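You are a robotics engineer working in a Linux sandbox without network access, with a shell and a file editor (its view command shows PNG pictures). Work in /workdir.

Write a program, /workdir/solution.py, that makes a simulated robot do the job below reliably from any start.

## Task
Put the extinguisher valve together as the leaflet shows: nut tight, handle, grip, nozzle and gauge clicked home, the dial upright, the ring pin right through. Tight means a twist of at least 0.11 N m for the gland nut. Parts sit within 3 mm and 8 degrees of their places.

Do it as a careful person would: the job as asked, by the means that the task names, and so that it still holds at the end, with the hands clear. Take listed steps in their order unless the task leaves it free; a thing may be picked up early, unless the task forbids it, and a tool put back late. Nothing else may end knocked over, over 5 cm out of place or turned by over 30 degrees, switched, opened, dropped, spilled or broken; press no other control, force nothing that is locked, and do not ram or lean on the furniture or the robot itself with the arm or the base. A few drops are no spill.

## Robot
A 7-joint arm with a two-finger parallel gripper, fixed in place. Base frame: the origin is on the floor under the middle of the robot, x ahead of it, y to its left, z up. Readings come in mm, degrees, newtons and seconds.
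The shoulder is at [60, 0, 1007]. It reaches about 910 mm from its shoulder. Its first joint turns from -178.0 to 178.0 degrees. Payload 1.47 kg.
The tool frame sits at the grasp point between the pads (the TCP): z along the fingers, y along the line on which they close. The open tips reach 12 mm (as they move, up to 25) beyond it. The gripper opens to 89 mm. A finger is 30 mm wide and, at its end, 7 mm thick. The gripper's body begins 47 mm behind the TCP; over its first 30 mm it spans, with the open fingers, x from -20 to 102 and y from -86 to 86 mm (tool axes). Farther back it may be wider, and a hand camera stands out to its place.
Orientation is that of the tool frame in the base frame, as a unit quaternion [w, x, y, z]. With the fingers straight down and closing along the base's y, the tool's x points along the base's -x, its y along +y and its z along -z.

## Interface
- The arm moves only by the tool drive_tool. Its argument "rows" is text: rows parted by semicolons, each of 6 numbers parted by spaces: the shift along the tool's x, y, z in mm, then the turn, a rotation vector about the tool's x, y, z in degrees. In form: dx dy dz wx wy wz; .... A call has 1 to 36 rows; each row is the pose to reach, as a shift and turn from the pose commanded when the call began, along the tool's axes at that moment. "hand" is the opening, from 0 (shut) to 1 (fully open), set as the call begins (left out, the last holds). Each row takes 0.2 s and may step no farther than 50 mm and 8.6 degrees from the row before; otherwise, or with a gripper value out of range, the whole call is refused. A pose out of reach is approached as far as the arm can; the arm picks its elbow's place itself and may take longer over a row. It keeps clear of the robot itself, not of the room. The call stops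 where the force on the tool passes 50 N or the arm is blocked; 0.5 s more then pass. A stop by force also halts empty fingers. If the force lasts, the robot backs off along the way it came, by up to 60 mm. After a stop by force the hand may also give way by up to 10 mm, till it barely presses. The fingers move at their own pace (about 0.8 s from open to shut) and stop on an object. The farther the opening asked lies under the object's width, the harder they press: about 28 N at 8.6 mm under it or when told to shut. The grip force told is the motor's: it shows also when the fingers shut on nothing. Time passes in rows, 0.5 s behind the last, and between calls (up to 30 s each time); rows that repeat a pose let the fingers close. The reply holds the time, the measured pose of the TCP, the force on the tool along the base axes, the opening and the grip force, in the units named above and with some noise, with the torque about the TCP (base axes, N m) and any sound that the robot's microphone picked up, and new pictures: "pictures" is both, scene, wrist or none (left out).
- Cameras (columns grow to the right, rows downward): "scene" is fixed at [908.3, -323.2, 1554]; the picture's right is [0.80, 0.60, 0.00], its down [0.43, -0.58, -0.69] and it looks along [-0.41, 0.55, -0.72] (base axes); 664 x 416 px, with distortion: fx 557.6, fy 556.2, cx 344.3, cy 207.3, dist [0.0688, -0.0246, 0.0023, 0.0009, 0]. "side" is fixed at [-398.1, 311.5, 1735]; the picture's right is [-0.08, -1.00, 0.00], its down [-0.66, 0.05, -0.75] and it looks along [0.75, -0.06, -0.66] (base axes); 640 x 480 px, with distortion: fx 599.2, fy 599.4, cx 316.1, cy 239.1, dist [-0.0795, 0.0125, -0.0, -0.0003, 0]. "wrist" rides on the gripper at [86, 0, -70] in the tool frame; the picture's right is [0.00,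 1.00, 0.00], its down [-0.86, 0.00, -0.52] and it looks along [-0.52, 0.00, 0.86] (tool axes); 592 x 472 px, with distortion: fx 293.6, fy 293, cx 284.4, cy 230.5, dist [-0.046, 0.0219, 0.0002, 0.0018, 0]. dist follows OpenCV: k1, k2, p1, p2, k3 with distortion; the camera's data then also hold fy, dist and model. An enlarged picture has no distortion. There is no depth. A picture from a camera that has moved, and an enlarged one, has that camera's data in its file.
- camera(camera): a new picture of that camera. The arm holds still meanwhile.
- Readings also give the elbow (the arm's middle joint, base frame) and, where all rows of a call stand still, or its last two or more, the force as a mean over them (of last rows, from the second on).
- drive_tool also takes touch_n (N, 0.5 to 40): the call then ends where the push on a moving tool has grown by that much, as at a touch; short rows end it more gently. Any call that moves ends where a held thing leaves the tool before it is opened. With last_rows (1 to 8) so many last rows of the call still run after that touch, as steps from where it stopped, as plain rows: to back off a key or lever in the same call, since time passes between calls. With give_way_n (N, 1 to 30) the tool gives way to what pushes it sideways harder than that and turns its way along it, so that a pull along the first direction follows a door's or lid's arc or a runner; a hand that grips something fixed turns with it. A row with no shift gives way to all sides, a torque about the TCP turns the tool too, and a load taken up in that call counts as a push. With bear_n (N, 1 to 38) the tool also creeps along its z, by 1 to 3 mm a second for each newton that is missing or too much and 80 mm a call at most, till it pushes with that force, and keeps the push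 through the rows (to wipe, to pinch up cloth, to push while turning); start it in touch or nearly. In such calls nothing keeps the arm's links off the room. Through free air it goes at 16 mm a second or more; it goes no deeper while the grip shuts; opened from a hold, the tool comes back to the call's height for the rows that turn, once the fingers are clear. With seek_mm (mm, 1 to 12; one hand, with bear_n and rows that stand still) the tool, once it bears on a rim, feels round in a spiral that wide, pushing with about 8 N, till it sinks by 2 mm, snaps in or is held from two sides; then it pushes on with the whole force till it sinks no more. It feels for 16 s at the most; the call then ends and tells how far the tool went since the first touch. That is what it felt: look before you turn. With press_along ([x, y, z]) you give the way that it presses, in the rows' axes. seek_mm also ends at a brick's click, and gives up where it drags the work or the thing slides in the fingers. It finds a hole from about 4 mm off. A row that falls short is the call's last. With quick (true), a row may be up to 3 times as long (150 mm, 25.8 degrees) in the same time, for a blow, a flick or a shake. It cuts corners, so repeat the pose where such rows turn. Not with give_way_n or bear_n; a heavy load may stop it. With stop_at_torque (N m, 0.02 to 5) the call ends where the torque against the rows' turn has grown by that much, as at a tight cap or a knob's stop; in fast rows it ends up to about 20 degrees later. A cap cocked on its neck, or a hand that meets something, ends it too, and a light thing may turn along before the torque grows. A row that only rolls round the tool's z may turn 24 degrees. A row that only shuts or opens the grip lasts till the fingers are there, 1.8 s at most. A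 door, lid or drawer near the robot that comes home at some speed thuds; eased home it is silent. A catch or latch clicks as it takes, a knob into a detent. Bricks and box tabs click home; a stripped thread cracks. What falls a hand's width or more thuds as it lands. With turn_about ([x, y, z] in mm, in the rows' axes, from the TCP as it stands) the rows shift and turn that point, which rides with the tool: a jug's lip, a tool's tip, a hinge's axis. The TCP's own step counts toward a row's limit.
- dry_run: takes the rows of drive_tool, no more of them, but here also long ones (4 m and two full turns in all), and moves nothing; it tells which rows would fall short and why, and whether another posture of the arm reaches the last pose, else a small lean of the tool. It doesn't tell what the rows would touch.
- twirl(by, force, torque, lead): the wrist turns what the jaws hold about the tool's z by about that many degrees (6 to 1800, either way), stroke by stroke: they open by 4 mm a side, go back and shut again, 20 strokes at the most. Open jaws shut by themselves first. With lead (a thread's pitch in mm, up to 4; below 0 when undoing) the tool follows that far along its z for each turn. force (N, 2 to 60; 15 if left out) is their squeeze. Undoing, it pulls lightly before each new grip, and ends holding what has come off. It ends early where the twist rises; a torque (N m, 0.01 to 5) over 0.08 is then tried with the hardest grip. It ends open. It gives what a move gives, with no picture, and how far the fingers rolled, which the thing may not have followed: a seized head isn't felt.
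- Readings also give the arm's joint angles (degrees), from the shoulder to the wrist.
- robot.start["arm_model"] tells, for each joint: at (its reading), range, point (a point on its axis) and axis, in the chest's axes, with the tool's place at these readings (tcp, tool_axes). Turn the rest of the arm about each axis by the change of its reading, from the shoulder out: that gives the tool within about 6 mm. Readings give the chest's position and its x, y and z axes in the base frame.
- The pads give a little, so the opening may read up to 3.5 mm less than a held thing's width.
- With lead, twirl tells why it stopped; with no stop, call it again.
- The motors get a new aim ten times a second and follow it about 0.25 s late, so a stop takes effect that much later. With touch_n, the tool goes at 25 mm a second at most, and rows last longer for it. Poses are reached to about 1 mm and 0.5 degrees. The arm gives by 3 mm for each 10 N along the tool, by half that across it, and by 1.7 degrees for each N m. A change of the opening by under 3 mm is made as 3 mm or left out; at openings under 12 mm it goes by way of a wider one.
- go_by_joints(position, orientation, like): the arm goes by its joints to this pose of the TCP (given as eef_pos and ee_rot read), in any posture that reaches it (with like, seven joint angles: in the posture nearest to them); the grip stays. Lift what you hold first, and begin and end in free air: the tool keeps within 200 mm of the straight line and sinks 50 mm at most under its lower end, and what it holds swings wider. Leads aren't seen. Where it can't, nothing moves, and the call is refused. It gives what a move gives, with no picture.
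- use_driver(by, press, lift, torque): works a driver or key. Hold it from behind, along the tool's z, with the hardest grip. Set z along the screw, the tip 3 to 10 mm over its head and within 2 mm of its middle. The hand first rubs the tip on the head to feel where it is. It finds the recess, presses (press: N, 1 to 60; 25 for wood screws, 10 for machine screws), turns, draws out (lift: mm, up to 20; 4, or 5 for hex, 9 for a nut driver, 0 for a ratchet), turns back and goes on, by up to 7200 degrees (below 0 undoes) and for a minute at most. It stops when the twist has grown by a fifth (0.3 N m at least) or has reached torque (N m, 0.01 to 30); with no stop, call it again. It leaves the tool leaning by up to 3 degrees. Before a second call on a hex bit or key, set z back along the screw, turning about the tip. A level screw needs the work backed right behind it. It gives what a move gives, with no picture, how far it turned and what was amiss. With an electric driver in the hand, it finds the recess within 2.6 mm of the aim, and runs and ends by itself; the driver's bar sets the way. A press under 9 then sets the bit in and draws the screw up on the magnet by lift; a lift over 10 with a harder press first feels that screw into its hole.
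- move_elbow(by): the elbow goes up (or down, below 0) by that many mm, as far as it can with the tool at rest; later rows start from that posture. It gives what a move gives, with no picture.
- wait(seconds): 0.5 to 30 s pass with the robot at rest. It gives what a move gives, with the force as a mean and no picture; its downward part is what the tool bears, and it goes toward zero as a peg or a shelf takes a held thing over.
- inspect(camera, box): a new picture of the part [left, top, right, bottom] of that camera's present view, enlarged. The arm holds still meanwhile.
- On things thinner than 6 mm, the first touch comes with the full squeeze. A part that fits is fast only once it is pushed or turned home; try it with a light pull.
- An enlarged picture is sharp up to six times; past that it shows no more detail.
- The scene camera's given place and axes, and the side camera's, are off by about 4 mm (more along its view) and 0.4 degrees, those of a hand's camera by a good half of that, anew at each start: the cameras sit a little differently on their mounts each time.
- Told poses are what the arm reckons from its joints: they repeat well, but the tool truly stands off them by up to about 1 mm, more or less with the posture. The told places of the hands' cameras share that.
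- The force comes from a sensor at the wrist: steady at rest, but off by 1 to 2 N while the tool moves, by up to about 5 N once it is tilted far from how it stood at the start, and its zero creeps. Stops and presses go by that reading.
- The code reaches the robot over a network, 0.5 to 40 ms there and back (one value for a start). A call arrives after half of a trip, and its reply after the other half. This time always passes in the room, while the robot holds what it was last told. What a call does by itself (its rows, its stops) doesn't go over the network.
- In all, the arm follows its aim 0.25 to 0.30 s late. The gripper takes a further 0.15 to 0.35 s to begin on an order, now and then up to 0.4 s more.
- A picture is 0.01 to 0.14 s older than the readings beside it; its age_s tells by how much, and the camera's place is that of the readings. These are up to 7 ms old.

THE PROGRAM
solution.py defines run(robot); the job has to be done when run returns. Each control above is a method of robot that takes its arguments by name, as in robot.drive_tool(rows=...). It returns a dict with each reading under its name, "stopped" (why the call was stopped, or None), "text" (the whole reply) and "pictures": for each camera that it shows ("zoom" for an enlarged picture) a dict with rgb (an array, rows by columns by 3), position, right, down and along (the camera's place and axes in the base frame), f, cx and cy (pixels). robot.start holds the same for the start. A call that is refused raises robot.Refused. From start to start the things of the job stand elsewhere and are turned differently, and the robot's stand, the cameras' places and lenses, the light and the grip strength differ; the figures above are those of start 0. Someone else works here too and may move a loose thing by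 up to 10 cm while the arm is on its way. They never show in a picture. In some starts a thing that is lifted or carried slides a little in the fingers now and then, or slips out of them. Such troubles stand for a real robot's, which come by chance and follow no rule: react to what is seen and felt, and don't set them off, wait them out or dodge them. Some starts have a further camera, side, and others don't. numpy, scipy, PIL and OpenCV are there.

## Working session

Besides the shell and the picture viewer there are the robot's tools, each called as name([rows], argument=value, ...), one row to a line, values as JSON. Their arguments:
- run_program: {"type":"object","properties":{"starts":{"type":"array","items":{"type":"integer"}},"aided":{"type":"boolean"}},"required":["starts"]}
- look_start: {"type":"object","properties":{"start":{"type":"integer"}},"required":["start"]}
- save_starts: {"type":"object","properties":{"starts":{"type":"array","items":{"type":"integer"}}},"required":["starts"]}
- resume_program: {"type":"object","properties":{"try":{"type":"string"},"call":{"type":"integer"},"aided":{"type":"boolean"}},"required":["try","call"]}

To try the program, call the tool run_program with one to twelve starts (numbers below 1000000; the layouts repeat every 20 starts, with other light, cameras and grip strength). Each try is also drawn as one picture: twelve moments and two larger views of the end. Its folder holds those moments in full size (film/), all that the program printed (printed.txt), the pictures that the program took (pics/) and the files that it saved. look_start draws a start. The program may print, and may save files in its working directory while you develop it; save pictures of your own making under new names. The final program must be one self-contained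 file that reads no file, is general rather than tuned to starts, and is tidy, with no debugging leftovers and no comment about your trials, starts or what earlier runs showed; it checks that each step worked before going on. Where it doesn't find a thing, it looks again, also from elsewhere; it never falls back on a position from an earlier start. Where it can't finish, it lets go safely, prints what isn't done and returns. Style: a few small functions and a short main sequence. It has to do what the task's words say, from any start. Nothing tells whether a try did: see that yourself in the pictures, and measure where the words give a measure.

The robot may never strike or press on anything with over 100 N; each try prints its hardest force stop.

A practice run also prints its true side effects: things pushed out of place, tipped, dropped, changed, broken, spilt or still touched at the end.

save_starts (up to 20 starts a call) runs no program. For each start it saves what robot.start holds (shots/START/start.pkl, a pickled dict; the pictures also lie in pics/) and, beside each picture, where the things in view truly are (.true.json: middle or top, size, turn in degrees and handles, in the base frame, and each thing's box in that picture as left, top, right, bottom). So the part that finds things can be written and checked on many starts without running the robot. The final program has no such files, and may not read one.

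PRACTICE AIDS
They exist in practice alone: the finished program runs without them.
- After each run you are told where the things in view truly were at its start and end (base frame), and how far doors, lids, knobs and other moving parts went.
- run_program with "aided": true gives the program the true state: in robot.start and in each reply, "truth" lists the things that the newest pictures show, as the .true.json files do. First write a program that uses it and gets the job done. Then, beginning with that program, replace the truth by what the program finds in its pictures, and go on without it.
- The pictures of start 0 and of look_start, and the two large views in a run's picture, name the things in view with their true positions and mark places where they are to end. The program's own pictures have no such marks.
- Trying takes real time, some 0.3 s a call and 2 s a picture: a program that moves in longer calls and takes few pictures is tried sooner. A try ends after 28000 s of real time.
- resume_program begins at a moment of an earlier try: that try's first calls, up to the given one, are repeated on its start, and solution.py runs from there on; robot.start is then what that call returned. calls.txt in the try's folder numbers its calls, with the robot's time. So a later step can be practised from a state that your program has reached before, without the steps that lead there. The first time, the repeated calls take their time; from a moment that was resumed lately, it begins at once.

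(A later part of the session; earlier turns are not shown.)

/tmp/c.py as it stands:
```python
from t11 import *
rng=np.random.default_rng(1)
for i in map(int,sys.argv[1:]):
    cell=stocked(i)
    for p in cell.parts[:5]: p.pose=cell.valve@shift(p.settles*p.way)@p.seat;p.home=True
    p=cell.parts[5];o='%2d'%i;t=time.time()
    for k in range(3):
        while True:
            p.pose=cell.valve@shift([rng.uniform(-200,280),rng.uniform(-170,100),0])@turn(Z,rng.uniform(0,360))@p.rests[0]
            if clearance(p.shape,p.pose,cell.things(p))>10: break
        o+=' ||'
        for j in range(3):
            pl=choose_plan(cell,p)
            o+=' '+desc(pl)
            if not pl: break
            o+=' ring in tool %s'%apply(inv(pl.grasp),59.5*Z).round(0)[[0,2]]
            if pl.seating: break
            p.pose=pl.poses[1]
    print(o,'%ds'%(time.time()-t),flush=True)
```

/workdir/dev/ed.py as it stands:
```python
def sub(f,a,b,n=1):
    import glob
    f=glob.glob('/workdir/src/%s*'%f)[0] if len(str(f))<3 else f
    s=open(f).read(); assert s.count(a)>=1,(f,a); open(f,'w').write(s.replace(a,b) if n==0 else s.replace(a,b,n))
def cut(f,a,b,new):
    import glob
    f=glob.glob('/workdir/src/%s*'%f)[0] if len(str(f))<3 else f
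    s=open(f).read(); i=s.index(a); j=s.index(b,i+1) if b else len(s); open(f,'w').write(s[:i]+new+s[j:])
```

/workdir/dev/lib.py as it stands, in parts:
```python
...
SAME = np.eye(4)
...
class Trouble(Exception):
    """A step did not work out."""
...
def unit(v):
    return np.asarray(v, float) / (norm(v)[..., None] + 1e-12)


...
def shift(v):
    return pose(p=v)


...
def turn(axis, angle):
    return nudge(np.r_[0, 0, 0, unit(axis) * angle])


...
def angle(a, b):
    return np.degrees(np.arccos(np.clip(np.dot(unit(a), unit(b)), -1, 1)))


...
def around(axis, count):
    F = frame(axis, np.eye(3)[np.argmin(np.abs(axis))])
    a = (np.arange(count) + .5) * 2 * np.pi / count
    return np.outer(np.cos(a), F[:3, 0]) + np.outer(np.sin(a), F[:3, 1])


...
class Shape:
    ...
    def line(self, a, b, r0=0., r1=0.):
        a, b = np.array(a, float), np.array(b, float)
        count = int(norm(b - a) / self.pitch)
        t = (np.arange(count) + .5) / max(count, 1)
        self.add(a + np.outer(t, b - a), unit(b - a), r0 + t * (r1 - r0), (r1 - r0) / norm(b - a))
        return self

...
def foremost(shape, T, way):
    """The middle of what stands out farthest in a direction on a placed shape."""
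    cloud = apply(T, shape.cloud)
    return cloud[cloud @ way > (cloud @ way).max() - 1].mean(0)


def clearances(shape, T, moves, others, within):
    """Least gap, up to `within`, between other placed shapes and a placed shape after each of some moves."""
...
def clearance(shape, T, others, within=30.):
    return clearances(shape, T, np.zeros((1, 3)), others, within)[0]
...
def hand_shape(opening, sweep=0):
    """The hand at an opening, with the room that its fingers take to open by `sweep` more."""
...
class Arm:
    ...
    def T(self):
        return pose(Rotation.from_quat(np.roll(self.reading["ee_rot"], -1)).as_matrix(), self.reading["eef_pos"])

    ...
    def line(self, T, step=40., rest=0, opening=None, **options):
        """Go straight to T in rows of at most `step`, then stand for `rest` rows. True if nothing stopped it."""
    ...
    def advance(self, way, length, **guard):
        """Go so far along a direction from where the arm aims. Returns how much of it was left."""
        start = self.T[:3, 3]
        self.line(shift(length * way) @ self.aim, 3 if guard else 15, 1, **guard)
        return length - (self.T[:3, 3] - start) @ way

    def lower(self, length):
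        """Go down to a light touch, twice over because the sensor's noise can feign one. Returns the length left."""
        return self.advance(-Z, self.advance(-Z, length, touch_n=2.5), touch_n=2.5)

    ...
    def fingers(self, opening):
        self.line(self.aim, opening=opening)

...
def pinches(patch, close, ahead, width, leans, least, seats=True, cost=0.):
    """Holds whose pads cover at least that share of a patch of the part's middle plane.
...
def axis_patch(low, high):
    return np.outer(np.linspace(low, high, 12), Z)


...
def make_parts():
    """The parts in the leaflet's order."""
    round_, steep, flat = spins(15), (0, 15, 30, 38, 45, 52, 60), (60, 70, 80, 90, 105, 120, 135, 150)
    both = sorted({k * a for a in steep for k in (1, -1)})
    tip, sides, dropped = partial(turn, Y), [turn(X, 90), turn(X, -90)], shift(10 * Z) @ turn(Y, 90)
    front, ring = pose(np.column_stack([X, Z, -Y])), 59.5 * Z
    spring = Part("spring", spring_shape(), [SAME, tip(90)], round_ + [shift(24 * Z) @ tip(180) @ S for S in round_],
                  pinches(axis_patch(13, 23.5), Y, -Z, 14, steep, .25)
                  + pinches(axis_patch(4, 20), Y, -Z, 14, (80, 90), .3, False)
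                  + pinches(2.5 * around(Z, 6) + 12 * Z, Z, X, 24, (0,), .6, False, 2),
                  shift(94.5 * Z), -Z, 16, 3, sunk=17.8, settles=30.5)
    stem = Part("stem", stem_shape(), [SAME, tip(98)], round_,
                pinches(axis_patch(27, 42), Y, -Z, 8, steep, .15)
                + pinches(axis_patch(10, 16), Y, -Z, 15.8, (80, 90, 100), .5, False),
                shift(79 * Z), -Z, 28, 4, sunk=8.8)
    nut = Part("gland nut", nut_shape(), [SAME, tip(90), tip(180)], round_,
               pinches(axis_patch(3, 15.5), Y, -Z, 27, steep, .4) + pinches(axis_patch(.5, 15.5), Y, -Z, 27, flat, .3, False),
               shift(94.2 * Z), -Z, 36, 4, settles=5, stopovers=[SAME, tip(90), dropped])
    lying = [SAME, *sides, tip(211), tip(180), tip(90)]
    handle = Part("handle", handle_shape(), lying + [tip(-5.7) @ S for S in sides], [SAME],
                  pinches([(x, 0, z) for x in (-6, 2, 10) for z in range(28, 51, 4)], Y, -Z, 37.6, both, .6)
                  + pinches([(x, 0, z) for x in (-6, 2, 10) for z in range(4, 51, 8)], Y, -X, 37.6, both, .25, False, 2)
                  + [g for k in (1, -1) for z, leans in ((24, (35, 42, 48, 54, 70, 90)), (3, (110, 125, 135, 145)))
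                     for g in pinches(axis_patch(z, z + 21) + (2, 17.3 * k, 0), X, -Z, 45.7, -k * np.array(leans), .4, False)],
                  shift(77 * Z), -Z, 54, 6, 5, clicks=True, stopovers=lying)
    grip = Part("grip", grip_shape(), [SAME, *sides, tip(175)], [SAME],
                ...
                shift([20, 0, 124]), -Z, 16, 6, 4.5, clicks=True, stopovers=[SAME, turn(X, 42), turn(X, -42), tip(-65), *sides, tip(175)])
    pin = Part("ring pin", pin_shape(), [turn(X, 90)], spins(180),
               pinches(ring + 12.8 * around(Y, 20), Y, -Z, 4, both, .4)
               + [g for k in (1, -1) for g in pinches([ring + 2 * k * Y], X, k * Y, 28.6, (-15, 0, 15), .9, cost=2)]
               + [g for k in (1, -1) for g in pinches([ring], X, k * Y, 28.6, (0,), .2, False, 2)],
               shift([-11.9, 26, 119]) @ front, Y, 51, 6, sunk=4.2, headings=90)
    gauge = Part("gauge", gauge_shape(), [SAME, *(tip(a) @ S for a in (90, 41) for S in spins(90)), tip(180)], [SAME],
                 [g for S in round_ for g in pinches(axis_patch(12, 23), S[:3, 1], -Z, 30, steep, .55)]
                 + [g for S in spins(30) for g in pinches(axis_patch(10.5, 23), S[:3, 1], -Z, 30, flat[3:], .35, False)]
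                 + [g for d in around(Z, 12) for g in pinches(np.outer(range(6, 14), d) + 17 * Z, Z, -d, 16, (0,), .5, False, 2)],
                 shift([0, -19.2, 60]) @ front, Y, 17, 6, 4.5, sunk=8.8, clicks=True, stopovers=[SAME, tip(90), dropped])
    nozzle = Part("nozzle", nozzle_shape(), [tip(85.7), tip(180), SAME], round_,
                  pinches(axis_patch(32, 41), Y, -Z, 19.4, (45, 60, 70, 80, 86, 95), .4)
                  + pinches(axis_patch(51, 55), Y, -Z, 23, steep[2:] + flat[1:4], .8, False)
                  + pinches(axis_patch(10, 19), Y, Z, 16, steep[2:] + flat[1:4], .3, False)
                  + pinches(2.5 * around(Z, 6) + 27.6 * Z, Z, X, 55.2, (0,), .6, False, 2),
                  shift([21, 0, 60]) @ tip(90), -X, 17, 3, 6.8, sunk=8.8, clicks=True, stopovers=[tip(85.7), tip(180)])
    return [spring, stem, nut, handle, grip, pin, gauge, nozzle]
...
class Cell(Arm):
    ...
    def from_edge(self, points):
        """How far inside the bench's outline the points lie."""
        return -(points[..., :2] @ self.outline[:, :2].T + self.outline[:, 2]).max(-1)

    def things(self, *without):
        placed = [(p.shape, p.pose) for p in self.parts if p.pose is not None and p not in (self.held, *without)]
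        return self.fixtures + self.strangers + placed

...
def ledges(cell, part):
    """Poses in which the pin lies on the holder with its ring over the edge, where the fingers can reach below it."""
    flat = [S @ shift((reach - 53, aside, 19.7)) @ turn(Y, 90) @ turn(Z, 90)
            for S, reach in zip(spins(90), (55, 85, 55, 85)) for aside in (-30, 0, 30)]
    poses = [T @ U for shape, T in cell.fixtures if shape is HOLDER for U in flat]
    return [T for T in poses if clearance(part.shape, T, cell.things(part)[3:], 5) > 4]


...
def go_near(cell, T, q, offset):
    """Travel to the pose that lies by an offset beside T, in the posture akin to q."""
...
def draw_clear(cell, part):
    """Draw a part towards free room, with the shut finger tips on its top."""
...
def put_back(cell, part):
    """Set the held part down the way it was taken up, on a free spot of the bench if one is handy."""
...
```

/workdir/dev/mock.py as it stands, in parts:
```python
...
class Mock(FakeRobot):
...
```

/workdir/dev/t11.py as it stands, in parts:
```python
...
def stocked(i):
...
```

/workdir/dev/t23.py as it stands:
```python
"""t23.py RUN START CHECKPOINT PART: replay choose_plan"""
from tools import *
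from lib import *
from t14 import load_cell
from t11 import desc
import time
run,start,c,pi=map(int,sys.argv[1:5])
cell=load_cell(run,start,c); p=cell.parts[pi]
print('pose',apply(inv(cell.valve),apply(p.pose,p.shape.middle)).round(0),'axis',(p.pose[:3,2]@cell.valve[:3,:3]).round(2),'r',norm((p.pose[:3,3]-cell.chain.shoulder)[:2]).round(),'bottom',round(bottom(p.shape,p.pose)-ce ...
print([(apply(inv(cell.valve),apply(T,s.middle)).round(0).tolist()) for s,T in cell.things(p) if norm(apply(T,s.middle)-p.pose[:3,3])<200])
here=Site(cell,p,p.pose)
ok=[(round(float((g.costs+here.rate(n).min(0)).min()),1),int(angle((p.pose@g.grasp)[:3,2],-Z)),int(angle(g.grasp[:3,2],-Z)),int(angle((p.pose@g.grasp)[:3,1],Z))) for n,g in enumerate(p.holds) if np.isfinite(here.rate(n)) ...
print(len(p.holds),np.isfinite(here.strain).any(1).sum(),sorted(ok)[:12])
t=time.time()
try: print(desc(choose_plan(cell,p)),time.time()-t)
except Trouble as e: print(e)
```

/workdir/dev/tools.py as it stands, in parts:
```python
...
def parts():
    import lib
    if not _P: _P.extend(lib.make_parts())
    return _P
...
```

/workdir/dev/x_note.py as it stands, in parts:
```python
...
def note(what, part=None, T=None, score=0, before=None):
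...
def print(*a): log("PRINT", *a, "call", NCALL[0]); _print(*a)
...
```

```bash
cd /workdir; cat src/9_*.py; cat dev/x_drop.py dev/x_note.py dev/x_log.py dev/build.sh
```

```text
# ---------------------------------------------------------------- handling

def go_near(cell, T, q, offset):
    """Travel to the pose that lies by an offset beside T, in the posture akin to q."""
    near = shift(offset) @ T
    postures, reached = cell.chain.solve([near], q)
    if not reached[0]:
        raise Trouble("the way to a hold is out of reach")
    cell.travel(near, postures[0], touch_n=8)


def take(cell, part):
    """Grip the part as planned, after a last look, and lift it."""
    plan, width = part.plan, part.plan.group.width
    T = plan.poses[0] @ plan.grasp
    cell.fingers(width + MARGIN)
    go_near(cell, T, plan.postures[0], -45 * T[:3, 2])
    view = cell.picture(apply(plan.poses[0], part.shape.middle), part.shape.radius + 15)
    starts = [shift(d) @ plan.poses[0] for d in (0 * Z, *2.5 * around(Z, 4))]
    seen, score = best_match(part.shape, starts, [view], (1.2, 1.2, .5, .3, .3, 1.5), cell.things(part))
    note("pregrasp", part, seen, score, plan.poses[0])
    if score < .42:
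        raise Trouble(f"the {part.name} is no longer where it was")
    T = seen @ plan.grasp
    cell.home_in(T @ shift(-30 * Z))
    if cell.advance(T[:3, 2], 30, touch_n=4) > 3:
        raise Trouble(f"the fingers met something at the {part.name}")
    if part.name == "ring pin" and not plan.group.seats:       # lying flat, it is caught only with the tips right down
        cell.lower(2)
    cell.fingers(0)
    if not max(2, width - 3.5) < cell.opening < width + 2.5:
        cell.fingers(width + MARGIN)
        raise Trouble(f"the {part.name} was not gripped properly")
    cell.held, cell.in_hand = part, inv(plan.grasp @ nudge(twist(inv(T) @ cell.T) * [1, 0, 1, 0, 1, 0]))
    cell.advance(Z, 25)


def let_go(cell):
    """Open the fingers a little and draw them back."""
    cell.held.pose, cell.held = cell.carried, None
    cell.line(cell.T, opening=cell.opening + MARGIN)
    cell.advance(cell.T[:3, 2], -40)


def measure_hold(cell, view):
    """Find how the held part sits between the pads now: it may have slid on the way. False if it is not made out."""
    part, pads = cell.held, cell.T @ shift(15 * Z)
    T, score = matched(part.shape, cell.carried, [view], (1.5, .4, 1.5, .5, 1.5, .5), cell.things(), pads)
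    note("inhand", part, T, score, cell.carried)
    cell.in_hand = inv(cell.T) @ T
    return score > .42


def set_down(cell, goal, posture):
    """Put the held part on the bench or into the holder, in that pose."""
    part = cell.held
    go_near(cell, goal @ inv(cell.in_hand), posture, 22 * Z)
    measure_hold(cell, cell.picture(apply(cell.carried, part.shape.middle), part.shape.radius + 15))
    cell.home_in(shift(20 * Z) @ goal @ inv(cell.in_hand))
    if cell.lower(22) > 7:
        raise Trouble(f"the {part.name} met something as it was set down")
    let_go(cell)
    part.pose = goal


def hemmed_in(cell, part):
    return bottom(part.shape, part.pose) < cell.table + 3 and clearance(part.shape, part.pose, cell.things(part)) < 10


def draw_clear(cell, part):
    """Draw a part towards free room, with the shut finger tips on its top."""
    note("DRAG")
    top, hand, ways = foremost(part.shape, part.pose, Z), hand_shape(0), 25 * around(Z, 16)
    room = clearances(part.shape, part.pose, ways, cell.things(part), 25) - 25 * (cell.from_edge(top + 2 * ways) < 20)
    way = ways[np.argmax(room - ways @ unit(top - cell.chain.shoulder) / 10)]
    turns = [turn(np.cross(top - cell.chain.shoulder, Z), lean) @ turn(X, 180) @ S for lean in (0, 20, 40) for S in spins(30)]
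    goals = [shift(top - foremost(hand, R, -Z)) @ R for R in turns]
    postures, strain = cell.chain.postures(goals, cell.table)
    best = np.argmin(strain - [clearance(hand, T, cell.things(part), 10) for T in goals])
    cell.fingers(0)
    go_near(cell, goals[best], postures[best], 20 * Z)
    cell.lower(24)
    cell.advance(-Z, 2.5)
    cell.line(shift(way) @ cell.aim, 3)
    cell.advance(Z, 30)
    part.pose = shift(way) @ part.pose


def put_back(cell, part):
    """Set the held part down the way it was taken up, on a free spot of the bench if one is handy."""
    taken = part.plan.poses[0]
    goals = [stood(part, S @ taken, spot) for spot in free_spots(cell, part) for S in spins(30)] + [taken]
    hands = [T @ inv(cell.in_hand) for T in goals]
    postures, strain = cell.chain.postures(hands, cell.table)
    best = np.argmin(strain - [cell.gap(T, 10) for T in hands] + 8 * (np.arange(len(goals)) == len(goals) - 1))
    set_down(cell, goals[best], postures[best])


def recover(cell):
    """Put back what is held, and get the hand clear of everything."""
    with suppress(Trouble):
        if cell.held:
            put_back(cell, cell.held)
    with suppress(Trouble):
        if cell.held:
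            cell.lower(cell.lowest(cell.T))
            let_go(cell)
        elif min(cell.gap(cell.T, 15), cell.lowest(cell.T)) < 15:
            cell.line(cell.T @ shift(-35 * Z), 15, 1)


# ---------------------------------------------------------------- assembling

def valve_seen(cell, view):
    """Where a picture shows the valve; the arm and the camera are a little off in each posture."""
    return fit(BODY, cell.valve, [view], (1.3, 1.3, 1.3, .2, .2, .3), cell.things()[1:] + cell.moving(cell.T)[1:])[0]


def line_up(cell, part, way):
    """Line the held part up before its seat by sight. Returns its pose at the seat."""
    before, goal = shift(-part.lead * way), part.plan.poses[1]
    cell.line(before @ goal @ inv(cell.in_hand), 15, 1)
    view = cell.picture((apply(cell.carried, part.shape.middle) + apply(cell.valve, 70 * Z)) / 2, 70)
    seen = measure_hold(cell, view)
    goal = valve_seen(cell, view) @ inv(cell.valve) @ goal
    note("host", None, goal, 0, part.plan.poses[1])
    if not seen or clearance(hand_shape(round(cell.opening)), goal @ inv(cell.in_hand), cell.things(), 1) < -.5:
        raise Trouble(f"the {part.name} has slid too far in the fingers")
    cell.home_in(before @ goal @ inv(cell.in_hand))
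    return goal


def slide_in(cell, part, goal, way):
    """Move the held part to its seat, feeling for the opening where it catches, and click it in.

    Rubbing round on the rim would turn the nozzle in the fingers, so that one is only touched to it here and there.
    """
    def left():
        return (goal - cell.carried)[:3, 3] @ way

    idle, cell.clicked = cell.force, False
    for again in range(3):
        if again and part.name == "nozzle":
            cell.probe(way)
        elif again:
            cell.seek(way)
        cell.advance(way, max(0, left() + 6), touch_n=part.touch)
        note("left %.1f" % left())
        if left() < part.entered:
            if part.clicks:
                cell.press(way, left() + 3, 40, idle)
                note("pressed %.1f" % left())
            if cell.clicked or part.name != "grip":     # a grip that has not clicked would tip off
                return True
            break
    cell.advance(way, left() - part.lead)
    return False


def insert(cell, part):
    way = cell.way(part)
    go_near(cell, part.plan.poses[1] @ inv(cell.in_hand), part.plan.postures[1], -part.lead * way)
    if not any(slide_in(cell, part, line_up(cell, part, way), way) for _ in range(2)):
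        raise Trouble(f"the {part.name} did not go in")
    part.placed = True
    let_go(cell)
    return cell.clicked


def push_home(cell, part):
    """Press on the back of a placed part with the finger tips. True if it clicks or is felt to be all the way in."""
    way, goal = cell.way(part), part.plan.poses[1]
    opening = 8 if part.name == "gauge" else max(0, part.plan.group.width - 10)
    hand = pose((goal @ part.plan.grasp)[:3, :3])
    leading_edge = apply(hand, (np.clip(150 * way @ hand[:3, 0], -15, 15), 0, tip_reach(opening)))
    T = shift(apply(goal, part.shape.cloud[:, 2].max() * Z) - leading_edge) @ hand
    cell.fingers(opening)
    go_near(cell, T, part.plan.postures[1], -20 * way)
    cell.home_in(shift(-20 * way) @ T)
    idle, cell.clicked = cell.force, False
    left = cell.advance(way, 20, touch_n=4)
    note("tips at %.1f" % left)
    force = cell.press(way, left + 3 * part.clicks, 43 if part.clicks else 8, idle)
    left = (T - cell.T)[:3, 3] @ way
    cell.advance(way, -15)
    return cell.clicked or left < 1.5 and (force > 30 or not part.clicks)


def tighten(cell):
    """Grip the placed nut from above and screw it down until the twist rises."""
    goals = [cell.valve @ shift((98 + tip_reach(27)) * Z) @ turn(X, 180) @ S for S in spins(30)]
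    postures, strain = cell.chain.postures(goals, cell.table)
    best = np.argmin(strain + (postures[:, 6] / 150) ** 2)
    cell.fingers(38)
    go_near(cell, goals[best], postures[best], 35 * Z)
    cell.home_in(shift(30 * Z) @ goals[best])
    if cell.advance(-Z, 30, touch_n=4) > 3:
        raise Trouble("the fingers met something at the nut")
    tight = any("torque" in str(cell.call("twirl", by=720, force=20, torque=.2, lead=1.5)["stopped"]) for _ in range(3))
    cell.aim = cell.T
    cell.advance(Z, 45)
    return tight


def check_seat(cell, part):
    """Look whether the part is at its seat at all, and whether it is right home there."""
    way, hidden = cell.way(part), part.settles > 20
    home = part.pose = shift(part.settles * way) @ part.plan.poses[1]
    middle = apply(home, part.shape.middle)
    views = [cell.look(middle, part.shape.radius + 40, *side, 220) for side in ([(0, 88)] if hidden else [(-50, 35), (50, 35)])]
    for view in views:
        view.T = cell.valve @ inv(valve_seen(cell, view)) @ view.T
    starts = [shift(-out * way) @ home for out in ((0,) if hidden else (0, 4, 8))]
    T, score = best_match(part.shape, starts, views, (2, 2, 2, 3, 3, 3), [] if hidden else cell.things(part))
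    note("final", part, T, score, home)
    off = max(norm(apply(T, part.shape.middle) - middle), norm(twist(inv(home) @ T)[3:]) / 2.5)
    fast = part.secured or not (part.clicks or part.name == "gland nut")
    rim_bare = coloured(views, "bright", apply(cell.valve, 10 * around(Z, 24) + 99 * Z)).mean() < .05
    part.placed = score > .52 and rim_bare if hidden else score > .45
    part.home = part.placed and fast and off < (4.5 if part.clicks else 2.5)
    part.pose = home if part.home else T if part.placed else None


def advance_part(cell, part):
    """Bring the part one stage nearer to being home."""
    if part.placed:
        part.secured = tighten(cell) if part.name == "gland nut" else push_home(cell, part)
    else:
        locate(cell, part)
        part.plan, part.secured = choose_plan(cell, part), False
        if not part.plan or part.plan.cost > 15 and hemmed_in(cell, part):
            return draw_clear(cell, part)
        note("plan", part)
        take(cell, part)
        if not part.plan.seating:
            return set_down(cell, part.plan.poses[1], part.plan.postures[1])
        part.secured = insert(cell, part)
    check_seat(cell, part)


def install(cell, part):
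    """Work on one part until it is home, putting right what goes wrong."""
    troubles = 0
    for _ in range(18):
        try:
            if part.pose is None and part.plan and part.plan.seating:
                check_seat(cell, part)
            if part.home:
                return
            advance_part(cell, part)
        except Lost:
            raise
        except Trouble as trouble:
            print(f"{trouble}; trying again")
            recover(cell)
            troubles += 1
            if part.plan:
                part.plan.group.costs = part.plan.group.costs + 1
            if troubles % 3 == 0 and not part.placed:
                take_stock(cell, 25 * (-1) ** troubles)
    raise Lost(f"the {part.name} could not be fitted")


def run(robot):
    cell = Cell(robot)
    parked = cell.T, cell.q
    try:
        find_valve(cell)
        take_stock(cell, 0)
        for part in cell.parts:
            install(cell, part)
        for part in cell.parts[3:-1]:       # see that the later steps have loosened nothing
            check_seat(cell, part)
            install(cell, part)
    except Trouble as trouble:
        print(f"Stopped: {trouble}. Not done: {', '.join(p.name for p in cell.parts if not p.home)}.")
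        recover(cell)
    with suppress(Trouble):
        cell.travel(*parked)
_take, DROPPED = take, set()
def take(cell, part):
    _take(cell, part)
    if part.name in DROPPED: return
    DROPPED.add(part.name)
    rng = np.random.default_rng(int(abs(cell.valve[0, 3]) * 100) + len(DROPPED) + 100)
    spots = apply(cell.valve, grid(range(-220, 261, 20), range(-120, 101, 20))); spots = spots[cell.from_edge(spots) > 85]
    room = np.min([norm(spots[:, None, :2] - apply(T, shape.cloud[::4])[:, :2]).min(1) for shape, T in cell.things(part)], 0)
    spot = spots[np.argmax(np.minimum(room, part.shape.radius + 25) + rng.uniform(0, 15, len(spots)))]
    Us = [stood(part, pose(Rotation.random(random_state=rng).as_matrix()), spot + 20 * Z) for _ in range(160)]
    if part.name in ("gauge", "gland nut"): Us.sort(key=lambda U: U[2, 2])
    if part.name in ("stem",): Us.sort(key=lambda U: abs(U[2, 2] - .2))
    hands = [U @ inv(cell.in_hand) for U in Us]
    q, s = cell.chain.postures(hands, cell.table)
    ok = [i for i in range(160) if s[i] < 5 and cell.lowest(hands[i]) > 10 and cell.gap(hands[i], 20) >= 15]
    if not ok: return
    cell.travel(hands[ok[0]], q[ok[0]]); cell.fingers(min(88, cell.opening + 25)); cell.advance(Z, 90)
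    t = truth_of(part); log("DROPPED", part.name, apply(inv(cell.valve), t["centre"]).round(), t.get("tilt"), "call", NCALL[0]); cell.fingers(0)
def truth_of(part):
    return [v for k, v in TRUTH.items() if part.name.split()[-1] in k and not k.startswith('tap')][0]
NOTES = []
def note(what, part=None, T=None, score=0, before=None):
    cell = CELL[0]
    if what == "plan":
        p = part; pl = p.plan
        return log("PLAN", p.name, "rest", p.rest, "SEAT" if pl.seating else "STOPOVER", "%.1f" % pl.cost, "w", pl.group.width, "tilts", [int(angle((U @ pl.grasp)[:3, 2], -Z)) for U in pl.poses], "at", apply(inv(cell.valve), apply(p.pose, p.shape.middle)).round(0), "call", NCALL[0])
    if T is None: return log("  " + what, "clicked" * cell.clicked, "call", NCALL[0])
    V = pose(cell.valve[:3, :3]); mid = part.shape.middle if part else 70 * Z
    d = apply(T, mid) - apply(before, mid); s = "  %s %s p%d %.2f moved %s turn %s" % (what, part.name.split()[-1] if part else "", len(PICS) - 1, score, apply(inv(V), d).round(1), twist(inv(before) @ T)[3:].round(1))
    t = None
    if part and TRUTH:
        with suppress(IndexError):
            t = truth_of(part); e = np.array(t["centre"]) - apply(T, mid); s += " err %s tilt %s/%.0f" % (apply(inv(V), e).round(1), t.get("tilt"), angle(T[:3, 2], Z))
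    log(s)
    names = {id(BODY): "BODY", id(LEAFLET): "LEAFLET", id(HOLDER): "HOLDER", id(BONNET.shape): "BONNET", **{id(p.shape): i for i, p in enumerate(cell.parts)}}
    pic = len(PICS) - 1
    if what == "inhand" and EXTRA: fixed_pictures(cell, (apply(T, mid) + apply(cell.valve, 70 * Z)) / 2 if norm(apply(T, mid) - apply(cell.valve, 70 * Z)) < 120 else apply(T, mid), 70)
    NOTES.append(dict(what=what, part=part and cell.parts.index(part), T=T, before=before, score=score, pic=pic, truth=t, hand=cell.T, wood=cell.wood, valve=cell.valve, things=[(names[id(s)], U) for s, U in cell.things(part)]))
    pickle.dump(NOTES, open("notes.pkl", "wb"))
CELL, EXTRA = [], False
def fixed_pictures(cell, point, radius, tag=None):
    for camera, lens in cell.robot.start["pictures"].items():
        if camera == "wrist": continue
        local = apply(inv(told_pose(lens)), point); size = np.array(lens["rgb"].shape[1::-1])
        half = size * np.clip(lens["f"] * radius / max(local[2], 1) / size[1], 1 / 12, .49)
        middle = np.clip([lens["cx"], lens["cy"]] + lens["f"] * local[:2] / max(local[2], 1), half, size - half)
        if tag: log(tag, camera, len(PICS))
        cell.call("inspect", camera=camera, box=[int(v) for v in np.r_[middle - half, middle + half]])
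_stock = take_stock
def take_stock(cell, side):
    first = cell.outline is None
    _stock(cell, side)
    if EXTRA and first: fixed_pictures(cell, apply(cell.valve, 50 * Z), 80, "CALIB")
def save(cell, tag):
    pickle.dump(dict(valve=cell.valve, mount=cell.mount, lenses={k: dict(v, rgb=v['rgb'].shape) for k, v in cell.robot.start['pictures'].items()}, wood=cell.wood, outline=cell.outline, fixtures=[T for _, T in cell.fixtures], strangers=[T for _, T in cell.strangers],
        parts=[(p.pose, p.rest, p.home, p.placed, p.plan and dict(vars(p.plan), group=p.holds.index(p.plan.group))) for p in cell.parts], start={k: v for k, v in cell.start.items() if k != "pictures"}, held=cell.parts.index(cell.held) if cell.held else None, in_hand=cell.in_hand, aim=cell.aim), open("c_%d.pkl" % NCALL[0], "wb"))
    log("CHECKPOINT", tag, NCALL[0])
def restore(robot, path):
    I = pickle.load(open(path, "rb")); now = robot.start; robot.start = dict(I["start"], **{k: v for k, v in now.items() if k != "pictures"}); robot.start["pictures"] = {}
    NCALL[0] = int(path.split("_")[-1][:-4])
    cell = Cell(robot); cell.start = I["start"]
    for k in "valve wood outline in_hand aim".split(): setattr(cell, k, I[k])
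    cell.mount = I["mount"] if "mount" in I else I["mounts"]["wrist"]
    robot.start["pictures"] = {k: dict(v, rgb=np.zeros(v["rgb"], np.uint8)) for k, v in I["lenses"].items()}
    cell.fixtures = list(zip((BODY, LEAFLET, HOLDER), I["fixtures"])); cell.strangers = [(BONNET.shape, T) for T in I["strangers"]]
    for p, (p.pose, p.rest, p.home, p.placed, pl) in zip(cell.parts, I["parts"]):
        p.plan = pl and Plan(**dict(pl, group=p.holds[min(pl["group"], len(p.holds) - 1)])); p.secured = p.home
    cell.held = None if I["held"] is None else cell.parts[I["held"]]
    return cell
_init = Cell.__init__
def _cell(self, robot): CELL.append(self); self.start = robot.start; _init(self, robot)
Cell.__init__ = _cell
_advance = advance_part
def advance_part(cell, part): save(cell, part.name); _advance(cell, part)
_print = print
def print(*a): log("PRINT", *a, "call", NCALL[0]); _print(*a)
_run = run
def run(robot):
    import traceback, resource
    try: _run(robot)
    except Exception: log("CRASH", traceback.format_exc()[-900:])
    log("END calls", NCALL[0], "real %d s" % (time.time() - T0), "cpu %d s" % time.process_time(), "rss", resource.getrusage(0).ru_maxrss // 1000, "home", "".join("01"[int(p.home)] for p in CELL[0].parts))

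import pickle, time
np.set_printoptions(precision=2, suppress=True, linewidth=200)
LOG = open('log.txt', 'w')
def log(*a): LOG.write(' '.join(map(str, a)) + '\n'); LOG.flush()
TRUTH, PICS, T0 = {}, [], time.time()
KNOWN = ('stopped', 'text', 'time_s', 'eef_pos', 'ee_rot', 'force', 'torque', 'gripper_width', 'grip_force', 'joint angles', 'elbow', 'chest position', 'chest axes', 'truth', 'pictures', "heard", "joints allow a turn about the tool's z of", "mean force")
_call = Arm.call
NCALL, HELD = [0], []
def _logged(self, control, **k):
    try: r = _call(self, control, **k); NCALL[0] += 1
    except Trouble as e:
        log("  REFUSED %d" % NCALL[0], e, "from q", self.q, {a: np.round(b, 2) for a, b in k.items() if a != "rows"}); raise
    for t in r.get("truth", []): TRUTH[t["name"] + (str([round(c / 20) for c in t["centre"][:2]]) if t["name"].startswith("tap") else "")] = t
    if "gripper_width" in r:
        V = getattr(self, "valve", SAME)
        extra = ""
        with suppress(IndexError, AttributeError):
            part = self.held or [p for p in self.parts if not p.home][0]; t = truth_of(part); c = np.array(t["centre"])
            extra = "| %s %s/%s" % (apply(inv(V), c).round(0), t.get("tilt", 0), t.get("yaw"))
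            if self.held: extra += " tool %s" % apply(inv(self.T), c).round(1); HELD.append((NCALL[0], part.name, self.T, c, t.get("tilt", 0), t.get("yaw"), self.opening)); pickle.dump(HELD, open("held.pkl", "wb"))
        log("    %d [%s] t=%.1f r=%d" % (NCALL[0], control[:5], r["time_s"], time.time() - T0), apply(inv(V), r["eef_pos"]).round(1), "w", r["gripper_width"], "F", (V[:3, :3].T @ self.force).round(1), extra, r.get("heard", ""), (r["stopped"] or "")[:60], [(k, r[k]) for k in r if k not in KNOWN and not k.startswith("stopped")] or "")
    elif control == "inspect":
        p = dict(r["pictures"]["zoom"]); ok, p["rgb"] = cv2.imencode(".png", p["rgb"])
        pickle.dump(dict(picture=p, hand=self.T, opening=self.opening, camera=k["camera"], mount=self.mount, q=self.q, truth=r.get("truth"), valve=getattr(self, "valve", None)), open("v_%03d.pkl" % len(PICS), "wb"))
        log("    %d [picture %d]" % (NCALL[0], len(PICS))); PICS.append(1)
    return r
Arm.call = _logged
#!/bin/bash
# usage: build.sh [extra dev files...]  -> solution.py ; dev/lib.py is the importable copy without extras
cd /workdir; cat src/*.py > dev/lib.py; cat dev/lib.py "$@" > solution.py; python3 -m py_compile solution.py
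```

```bash
cd /workdir; cat dev/t12.py; cat /tmp/d.py; grep -c DRAG runs/03[01]*/log.txt runs/02[6-9]*/log.txt 2>/dev/null | grep -v ':0'
```

```text
import sys,time; sys.path.insert(0,'/workdir/dev')
from t11 import *
def route(cell,p):
    seat=Site(cell,p,cell.valve@p.seat);o=''
    for k in range(4):
        here=Site(cell,p,p.pose);pl=best_hold(here,seat,True)
        if pl and (p.name!='gauge' or p.pose[2,2]>.9): return o+desc(pl)
        pl=best_stopover(cell,p,here,seat)
        if not pl: return o+'FAIL'
        U=pl.poses[1];n=int(np.argmin([abs(U[2,2]-r[2,2]) if len(p.symmetries)>2 or p.name=="gauge" else angle(U[2,:3],r[2,:3]) for r in p.rests]));o+='%s>r%d '%(desc(pl),n)
        if angle(U[2,:3],p.rests[n][2,:3])>15 and p.name=='grip': U=shift(apply(U,p.shape.middle)*[1,1,0]+cell.table*Z)@frame(Z,U[:3,0])@shift(-p.shape.middle*[1,1,0]);o+='fall '
        p.pose=shift((cell.table-bottom(p.shape,U))*Z)@U
    return o+'LOOP'
if __name__=='__main__':
  rng=np.random.default_rng(int(sys.argv[1]))
  cell=stocked(int(sys.argv[1]))
  for p in cell.parts:
    if len(sys.argv)<3 or p.name.split()[-1] in sys.argv[2:]:
      for n,r in enumerate(p.rests):
        if p.name=='gauge' and n in (2,3,4,6,7,8): continue
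        o='';t=time.time()
        for k in range(2):
            while True:
                p.pose=cell.valve@shift([rng.uniform(-200,280),rng.uniform(-170,100),0])@turn(Z,rng.uniform(0,360))@r
                if clearance(p.shape,p.pose,cell.things(p))>10: break
            o+=' || '+route(cell,p)
        print(p.name,n,o,'%ds'%(time.time()-t),flush=True)
    p.pose=cell.valve@shift(p.settles*p.way)@p.seat;p.home=True
from tools import *
from lib import *
from t14 import load_cell
from t11 import desc
cell=load_cell(34,5,348); p=cell.parts[2]
here=Site(cell,p,p.pose); spots=free_spots(cell,p); print([apply(inv(cell.valve),s).round() for s in spots])
print([(int(angle(g.grasp[:3,2],-Z)),len(g.costs),g.seats, np.isfinite(here.rate(n)).any(0).sum()) for n,g in enumerate(p.holds)])
for T in p.stopovers:
    sites=[Site(cell,p,stood(p,U,spot)) for spot,U in product(spots,p.placements(T,12))]
    print('stopover',T[2,2].round(2),[sum(np.isfinite(s.strain[n]).any() for s in sites) for n in range(len(p.holds))])
    print('   rated',[sum(np.isfinite(s.rate(n)).any() for s in sites) for n in range(len(p.holds))])
    print('   both',[sum(np.isfinite(s.rate(n).min(0)+here.rate(n).min(0)).any() for s in sites) for n in range(len(p.holds))])
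runs/030_start1/log.txt:2
runs/027_start12/log.txt:1
runs/027_start13/log.txt:6
```

```bash
cd /workdir; cat > /tmp/e.py <<'EOF'
from ed import *
sub(8,'''    flat = [S @ shift((reach - 53, aside, 19.7)) @ turn(Y, 90) @ turn(Z, 90)
            for S, reach in zip(spins(90), (55, 85, 55, 85)) for aside in (-30, 0, 30)]
''','''    tips = ((0, 2, -30), (0, 2, 30), (90, 32, 0))
    flat = [S @ turn(Z, side) @ shift((out, aside, 19.7)) @ turn(Y, 90) @ turn(Z, 90) for S in spins(180) for side, out, aside in tips]
''')
sub(5,"pinches(axis_patch(.5, 15.5), Y, -Z, 27, flat, .3, False)","pinches(axis_patch(.5, 15.5), Y, -Z, 27, flat, .15, False)")
sub(5,"settles=5, stopovers=[SAME, tip(90), dropped])","settles=5, stopovers=[SAME, tip(90)])")
sub(5,"stopovers=[SAME, tip(90), dropped])","stopovers=[SAME, tip(90)])")
sub(5,"    tip, sides, dropped = partial(turn, Y), [turn(X, 90), turn(X, -90)], shift(10 * Z) @ turn(Y, 90)\n","    tip, sides = partial(turn, Y), [turn(X, 90), turn(X, -90)]\n")
cut(9,"def draw_clear(cell, part):","def put_back(",'''def draw_clear(cell, part):
    """Draw a part towards free room, with the shut finger tips on its top."""
    note("DRAG")
    top, hand, ways, others = foremost(part.shape, part.pose, Z), hand_shape(0), 25 * around(Z, 16), cell.things(part)
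    room = clearances(part.shape, part.pose, ways, others, 25) + clearances(part.shape, part.pose, ways / 2, others, 2)
    way = ways[np.argmax(room - 25 * (cell.from_edge(top + 2 * ways) < 20) - ways @ unit(top - cell.chain.shoulder) / 10)]
    leans = [SAME] + [turn(axis, lean) for axis in around(Z, 8) for lean in (20, 40, 55)]
    turns = [L @ turn(X, 180) @ S for L in leans for S in spins(30)]
    goals = [shift(top - foremost(hand, R, -Z)) @ R for R in turns]
    postures, strain = cell.chain.postures(goals, cell.table)
    path = np.array([20 * Z, 10 * Z, 0 * Z, way / 2, way, way + 15 * Z, way + 30 * Z])
    gaps = np.array([clearances(hand, T, path, others, 10).min() if np.isfinite(s) else 0 for T, s in zip(goals, strain)])
    best = np.argmin(strain + [angle(R[:3, 2], -Z) / 20 for R in turns] - gaps + 100 * (gaps < 2))
    if gaps[best] < 2:
        raise Trouble(f"the fingers cannot get at the {part.name}")
    cell.fingers(0)
    go_near(cell, goals[best], postures[best], 20 * Z)
    cell.lower(24)
    cell.advance(-Z, 2.5)
    cell.line(shift(way) @ cell.aim, 3)
    cell.advance(Z, 30)
    part.pose = shift(way) @ part.pose


''')
EOF
dev/py /tmp/e.py && bash dev/build.sh dev/x_log.py dev/x_note.py dev/x_drop.py && (dev/py dev/t12.py 3 nut gauge; dev/py dev/t12.py 5 nut gauge; dev/py dev/t23.py 34 5 348 2 2>&1 | tail -3)
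```

```text
gland nut 0  || 2.7(14,15) || 2.8(14,15) 4s
gland nut 1  || 7.9(61,29) || 4.5(52,37) 3s
gland nut 2  || 20.5(59,30)>r1 3.0(60,29) || 22.3(29,60)>r1 3.7(60,29) 23s
gauge 0  || 8.9(59,77) || 1.8(38,80) 1s
gauge 1  || 13.2(15,15)>r1 7.2(60,30)>r0 1.8(38,80) || 12.7(45,45)>r1 7.1(60,30)>r0 1.8(38,80) 47s
gauge 5  || 7.3(28,15)>r0 1.8(38,80) || 5.1(25,15)>r0 1.8(38,80) 23s
gauge 9  || FAIL || 25.1(60,30)>r1 6.8(60,30)>r0 1.8(38,80) 35s
gland nut 0  || 2.7(15,15) || 2.7(15,15) 3s
gland nut 1  || 11.3(10,10)>r1 4.4(45,45) || 11.4(15,15)>r1 4.3(52,38) 24s
gland nut 2  || 21.6(59,30)>r1 4.4(45,45) || 25.8(30,60)>r1 5.6(45,45) 22s
gauge 0  || 3.1(44,79) || 2.3(38,64) 0s
gauge 1  || 10.6(37,52)>r0 2.1(38,80) || 8.1(37,52)>r0 2.1(38,80) 15s
gauge 5  || 6.7(20,30)>r0 2.1(38,80) || 6.0(2,38)>r0 2.1(38,80) 18s
gauge 9  || FAIL || FAIL 22s
[[-0.0, 0.0, 49.0], [0.0, 0.0, 76.0], [0.0, 0.0, 101.0], [-184.0, -107.0, 8.0]]
30 6 [(10.1, 60, 119, 90), (10.9, 45, 134, 89), (11.8, 45, 134, 90), (12.8, 30, 149, 89), (12.9, 30, 149, 90)]
21.9(59,30) 10.499045372009277
```

```bash
cd /workdir; cat > /tmp/e.py <<'EOF'
from ed import *
sub(5,"-Z, 30, flat[3:], .35, False)","-Z, 30, flat[3:], .2, False)")
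EOF
dev/py /tmp/e.py && bash dev/build.sh dev/x_log.py dev/x_note.py dev/x_drop.py && (dev/py dev/t12.py 3 gauge > /tmp/o3 & dev/py dev/t12.py 5 gauge > /tmp/o5; wait; cat /tmp/o3 /tmp/o5; dev/py /tmp/c.py 0 2 16 | tail -20)
```

```text
gauge 0  || 4.7(44,52) || 4.4(38,80) 0s
gauge 1  || 13.0(44,45)>r1 7.1(60,30)>r0 1.8(38,80) || 8.6(38,52)>r0 1.8(38,80) 30s
gauge 5  || 5.8(9,38)>r0 1.8(38,80) || 5.6(41,0)>r0 1.8(38,80) 19s
gauge 9  || 28.2(29,60)>r2 7.3(60,30)>r0 1.8(38,80) || FAIL 34s
gauge 0  || 2.1(38,80) || 2.1(38,72) 0s
gauge 1  || 14.5(33,60)>r0 2.1(38,80) || 9.3(38,52)>r0 2.1(38,80) 15s
gauge 5  || 6.3(26,15)>r0 2.1(38,80) || 6.0(3,38)>r0 2.1(38,80) 17s
gauge 9  || FAIL || 28.7(29,60)>r1 6.9(60,30)>r0 2.1(38,80) 30s
 0 || - || 20.1(0,0) ring in tool [-10.  24.] 6.0(0,0) ring in tool [10. 19.] || 20.1(0,0) ring in tool [-10.  24.] 6.0(0,0) ring in tool [10. 19.] 2s
 2 || 20.2(0,0) ring in tool [10. 24.] 6.0(0,0) ring in tool [10. 19.] || 20.7(0,0) ring in tool [10. 24.] 6.0(0,0) ring in tool [10. 19.] || 20.1(0,0) ring in tool [10. 24.] 6.0(0,0) ring in tool [10. 19.] 2s
16 || 20.2(0,0) ring in tool [-10.  24.] 6.1(0,0) ring in tool [10. 19.] || 20.2(0,0) ring in tool [10. 24.] 6.0(0,0) ring in tool [10. 19.] || 20.2(0,0) ring in tool [-10.  24.] 6.1(0,0) ring in tool [10. 19.] 2s
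```

```bash
cd /workdir; cat > /tmp/e.py <<'EOF'
from ed import *
sub(5,"sunk=8.8, clicks=True, stopovers=[SAME, tip(90)])","sunk=8.8, clicks=True,\n                 stopovers=[SAME, *(tip(90) @ S for S in spins(90))])")
EOF
dev/py /tmp/e.py && bash dev/build.sh dev/x_log.py dev/x_note.py dev/x_drop.py && (dev/py dev/t12.py 3 gauge > /tmp/o3 & dev/py dev/t12.py 5 gauge > /tmp/o5; wait; cat /tmp/o3 /tmp/o5); cat dev/mock.py | head -60
```

```text
gauge 0  || 4.7(44,52) || 4.4(38,80) 0s
gauge 1  || 13.0(44,45)>r1 7.1(60,30)>r0 1.8(38,80) || 8.6(38,52)>r0 1.8(38,80) 29s
gauge 5  || 5.8(9,38)>r0 1.8(38,80) || 5.6(41,0)>r0 1.8(38,80) 19s
gauge 9  || 28.2(29,60)>r2 7.3(60,30)>r0 1.8(38,80) || 27.6(29,60)>r2 6.5(60,30)>r0 1.8(38,80) 49s
gauge 0  || 2.1(38,80) || 2.1(38,72) 0s
gauge 1  || 14.5(33,60)>r0 2.1(38,80) || 9.3(38,52)>r0 2.1(38,80) 16s
gauge 5  || 6.3(26,15)>r0 2.1(38,80) || 6.0(3,38)>r0 2.1(38,80) 17s
gauge 9  || 25.8(30,60)>r2 6.6(60,30)>r0 2.0(38,80) || 28.7(29,60)>r1 6.9(60,30)>r0 2.1(38,80) 42s
"""Kinematic mock: runs the job's flow offline with vision replaced by the stocked poses."""
import sys, time, traceback, builtins
from t11 import *
import lib
class Mock(FakeRobot):
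    def __init__(s, i):
        super().__init__(i); s.chain = Chain(s.start); s.q = np.array(s.start["joint angles"]); s.w = 89.; s.cell = None; s.n = 0; s.short = 0
        s.Tc = pose(Rotation.from_quat(np.roll(s.start["ee_rot"], -1)).as_matrix(), s.start["eef_pos"]); s.worst = (99, "")
    def reply(s, **k):
        s.n += 1
        return dict({"eef_pos": s.Tc[:3, 3], "ee_rot": np.roll(Rotation.from_matrix(s.Tc[:3, :3]).as_quat(), 1), "joint angles": s.q, "gripper_width": s.w, "force": [0, 0, 0], "stopped": None}, **k)
    def drive_tool(s, rows, hand=None, **o):
        R = np.array([[float(v) for v in r.split()] for r in rows.split(";")]); d = np.diff(np.vstack([np.zeros(6), R]), axis=0)
        assert len(R) <= 36 and norm(d[:, :3]).max() <= 50 and norm(d[:, 3:]).max() <= 8.6
        s.Tc = s.Tc @ nudge(R[-1]); q, ok = s.chain.solve([s.Tc], s.q); s.q = q[0]
        if not ok[0]: s.short += 1; print("   out of reach", [f.name for f in traceback.extract_stack()[-7:-3]])
        if hand is not None:
            caller = [f.name for f in traceback.extract_stack()]
            s.w = hand * 89 if hand > 0 or "take" not in caller else [p for p in s.cell.parts if not p.home][0].plan.group.width
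        clicks = "press" in [f.name for f in traceback.extract_stack()] and (not s.cell.held or not TIPS or s.cell.held.name == "grip")
        return s.reply(heard="snap" if clicks else None)
    def go_by_joints(s, position, orientation, like):
        s.Tc = pose(Rotation.from_quat(np.roll(orientation, -1)).as_matrix(), position); s.q = np.array(like); return s.reply()
    def twirl(s, **k): return s.reply(stopped="torque")
TIPS = "tips" in sys.argv
lib.note = lambda *a: a[0] == 'plan' and 'v' in sys.argv and print('  plan', a[1].name, a[1].plan.seating, desc(a[1].plan))
lib.find_valve = lambda cell: None
lib.take_stock = lambda cell, side: None
lib.fit = lambda shape, T, *a, **k: (T, .9)
lib.matched = lambda shape, T, *a, **k: (T, .9)
class V: T = SAME
lib.coloured = lambda *a: np.zeros(1)
lib.Arm.picture = lambda self, p, r: V()
def locate(cell, part):
    if part.name == "grip" and part.plan: pass
    part.pose = shift(max(0, cell.table - bottom(part.shape, part.pose)) * Z) @ part.pose if bottom(part.shape, part.pose) > cell.table - .5 or 1 else part.pose
    if part.plan: part.pose = shift((cell.table - bottom(part.shape, part.pose)) * Z) @ part.pose
    for side in (-50, 50): cell.look(apply(part.pose, part.shape.middle), 40, side, 52, 190 + part.shape.radius, subject=part)
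lib.locate = locate
for i in [int(a) for a in sys.argv[1:] if a.isdigit()]:
    cell = stocked(i); robot = cell.robot = Mock(i); robot.cell = cell; lib.Cell = lambda r: cell; t = time.time()
    try: lib.run(robot)
    except Exception: print(traceback.format_exc()[-300:])
    print(i, "".join("01"[int(p.home)] for p in cell.parts), robot.n, "calls %ds" % (time.time() - t), flush=True)
```

```bash
cd /workdir; cat > /tmp/f.py <<'EOF'
import sys; sys.argv=sys.argv[:1]
from mock import *
for i in (12,13,17):
    cell=stocked(i); robot=cell.robot=Mock(i); robot.cell=cell; p=cell.parts[7]; t=time.time(); a=p.pose
    log=[]; g=lib.go_near
    try: lib.draw_clear(cell,p); print(i,'ok',(p.pose-a)[:3,3].round(),'tilt',angle(cell.T[:3,2],-Z).round(),'clear',clearance(p.shape,a,cell.things(p)).round(1),clearance(p.shape,p.pose,cell.things(p)).round(1),'%ds'%(time.time()-t))
    except Trouble as e: print(i,e)
EOF
dev/py /tmp/f.py; dev/py dev/mock.py 0 2 13 17; grep -h -B1 -A3 DRAG runs/030_start1/log.txt | cut -c1-170 | head -12; grep -E "^PLAN|DRAG|PRINT" runs/030_start1/log.txt | cut -c1-120
```

```text
12 ok [ 14. -21.   0.] tilt 20.0 clear 1.9 16.3 0s
13 ok [ -5. -25.   0.] tilt 20.0 clear 1.6 11.1 0s
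17 ok [ -5. -25.   0.] tilt 20.0 clear 4.9 12.5 0s
0 11111111 252 calls 16s
2 11111111 241 calls 15s
13 11111111 317 calls 51s
17 11111111 255 calls 28s
    234 [picture 73]
  DRAG  call 234
    235 [drive] t=406.4 r=391 [246.3 114.2  92. ] w 0.0 F [-0.2 -0.7  0.5] | [  70. -567. -736.] 90/21.0   
PRINT the way to a hold is out of reach; trying again call 235
CHECKPOINT gland nut 235
--
    244 [picture 75]
  DRAG  call 244
    245 [drive] t=437.6 r=424 [237.3 119.1  96.6] w 0.0 F [-0.1 -0.6  0.3] | [  70. -567. -736.] 90/21.0   
PRINT the way to a hold is out of reach; trying again call 245
    246 [drive] t=438.9 r=425 [236.8 118.8 133.9] w 0.0 F [-0.1 -0.6  0.9] | [  70. -567. -736.] 90/21.0   
PLAN spring rest 0 SEAT 0.4 w 14 tilts [0, 0] at [ 226. -103.   29.] call 58
PLAN stem rest 0 SEAT 1.2 w 8 tilts [14, 14] at [98. 69. 22.] call 85
PLAN gland nut rest 0 SEAT 2.2 w 27 tilts [0, 0] at [  10. -120.    8.] call 118
PRINT the gland nut slipped out of the fingers; trying again call 130
  DRAG  call 234
PRINT the way to a hold is out of reach; trying again call 235
  DRAG  call 244
PRINT the way to a hold is out of reach; trying again call 245
PLAN gland nut rest 1 STOPOVER 14.5 w 27 tilts [15, 15] at [  7. -28.  23.] call 414
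PRINT the gland nut is no longer where it was; trying again call 419
PLAN gland nut rest 1 STOPOVER 14.2 w 27 tilts [14, 15] at [  4. -28.  23.] call 564
PRINT the gland nut is no longer where it was; trying again call 569
PRINT Stopped: the gland nut was not found. Not done: gland nut, handle, grip, ring pin, gauge, nozzle. call 711
```

```bash
cd /workdir
bash dev/build.sh dev/x_log.py dev/x_note.py dev/x_drop.py; grep -c DROPPED solution.py
```

```text
5
```

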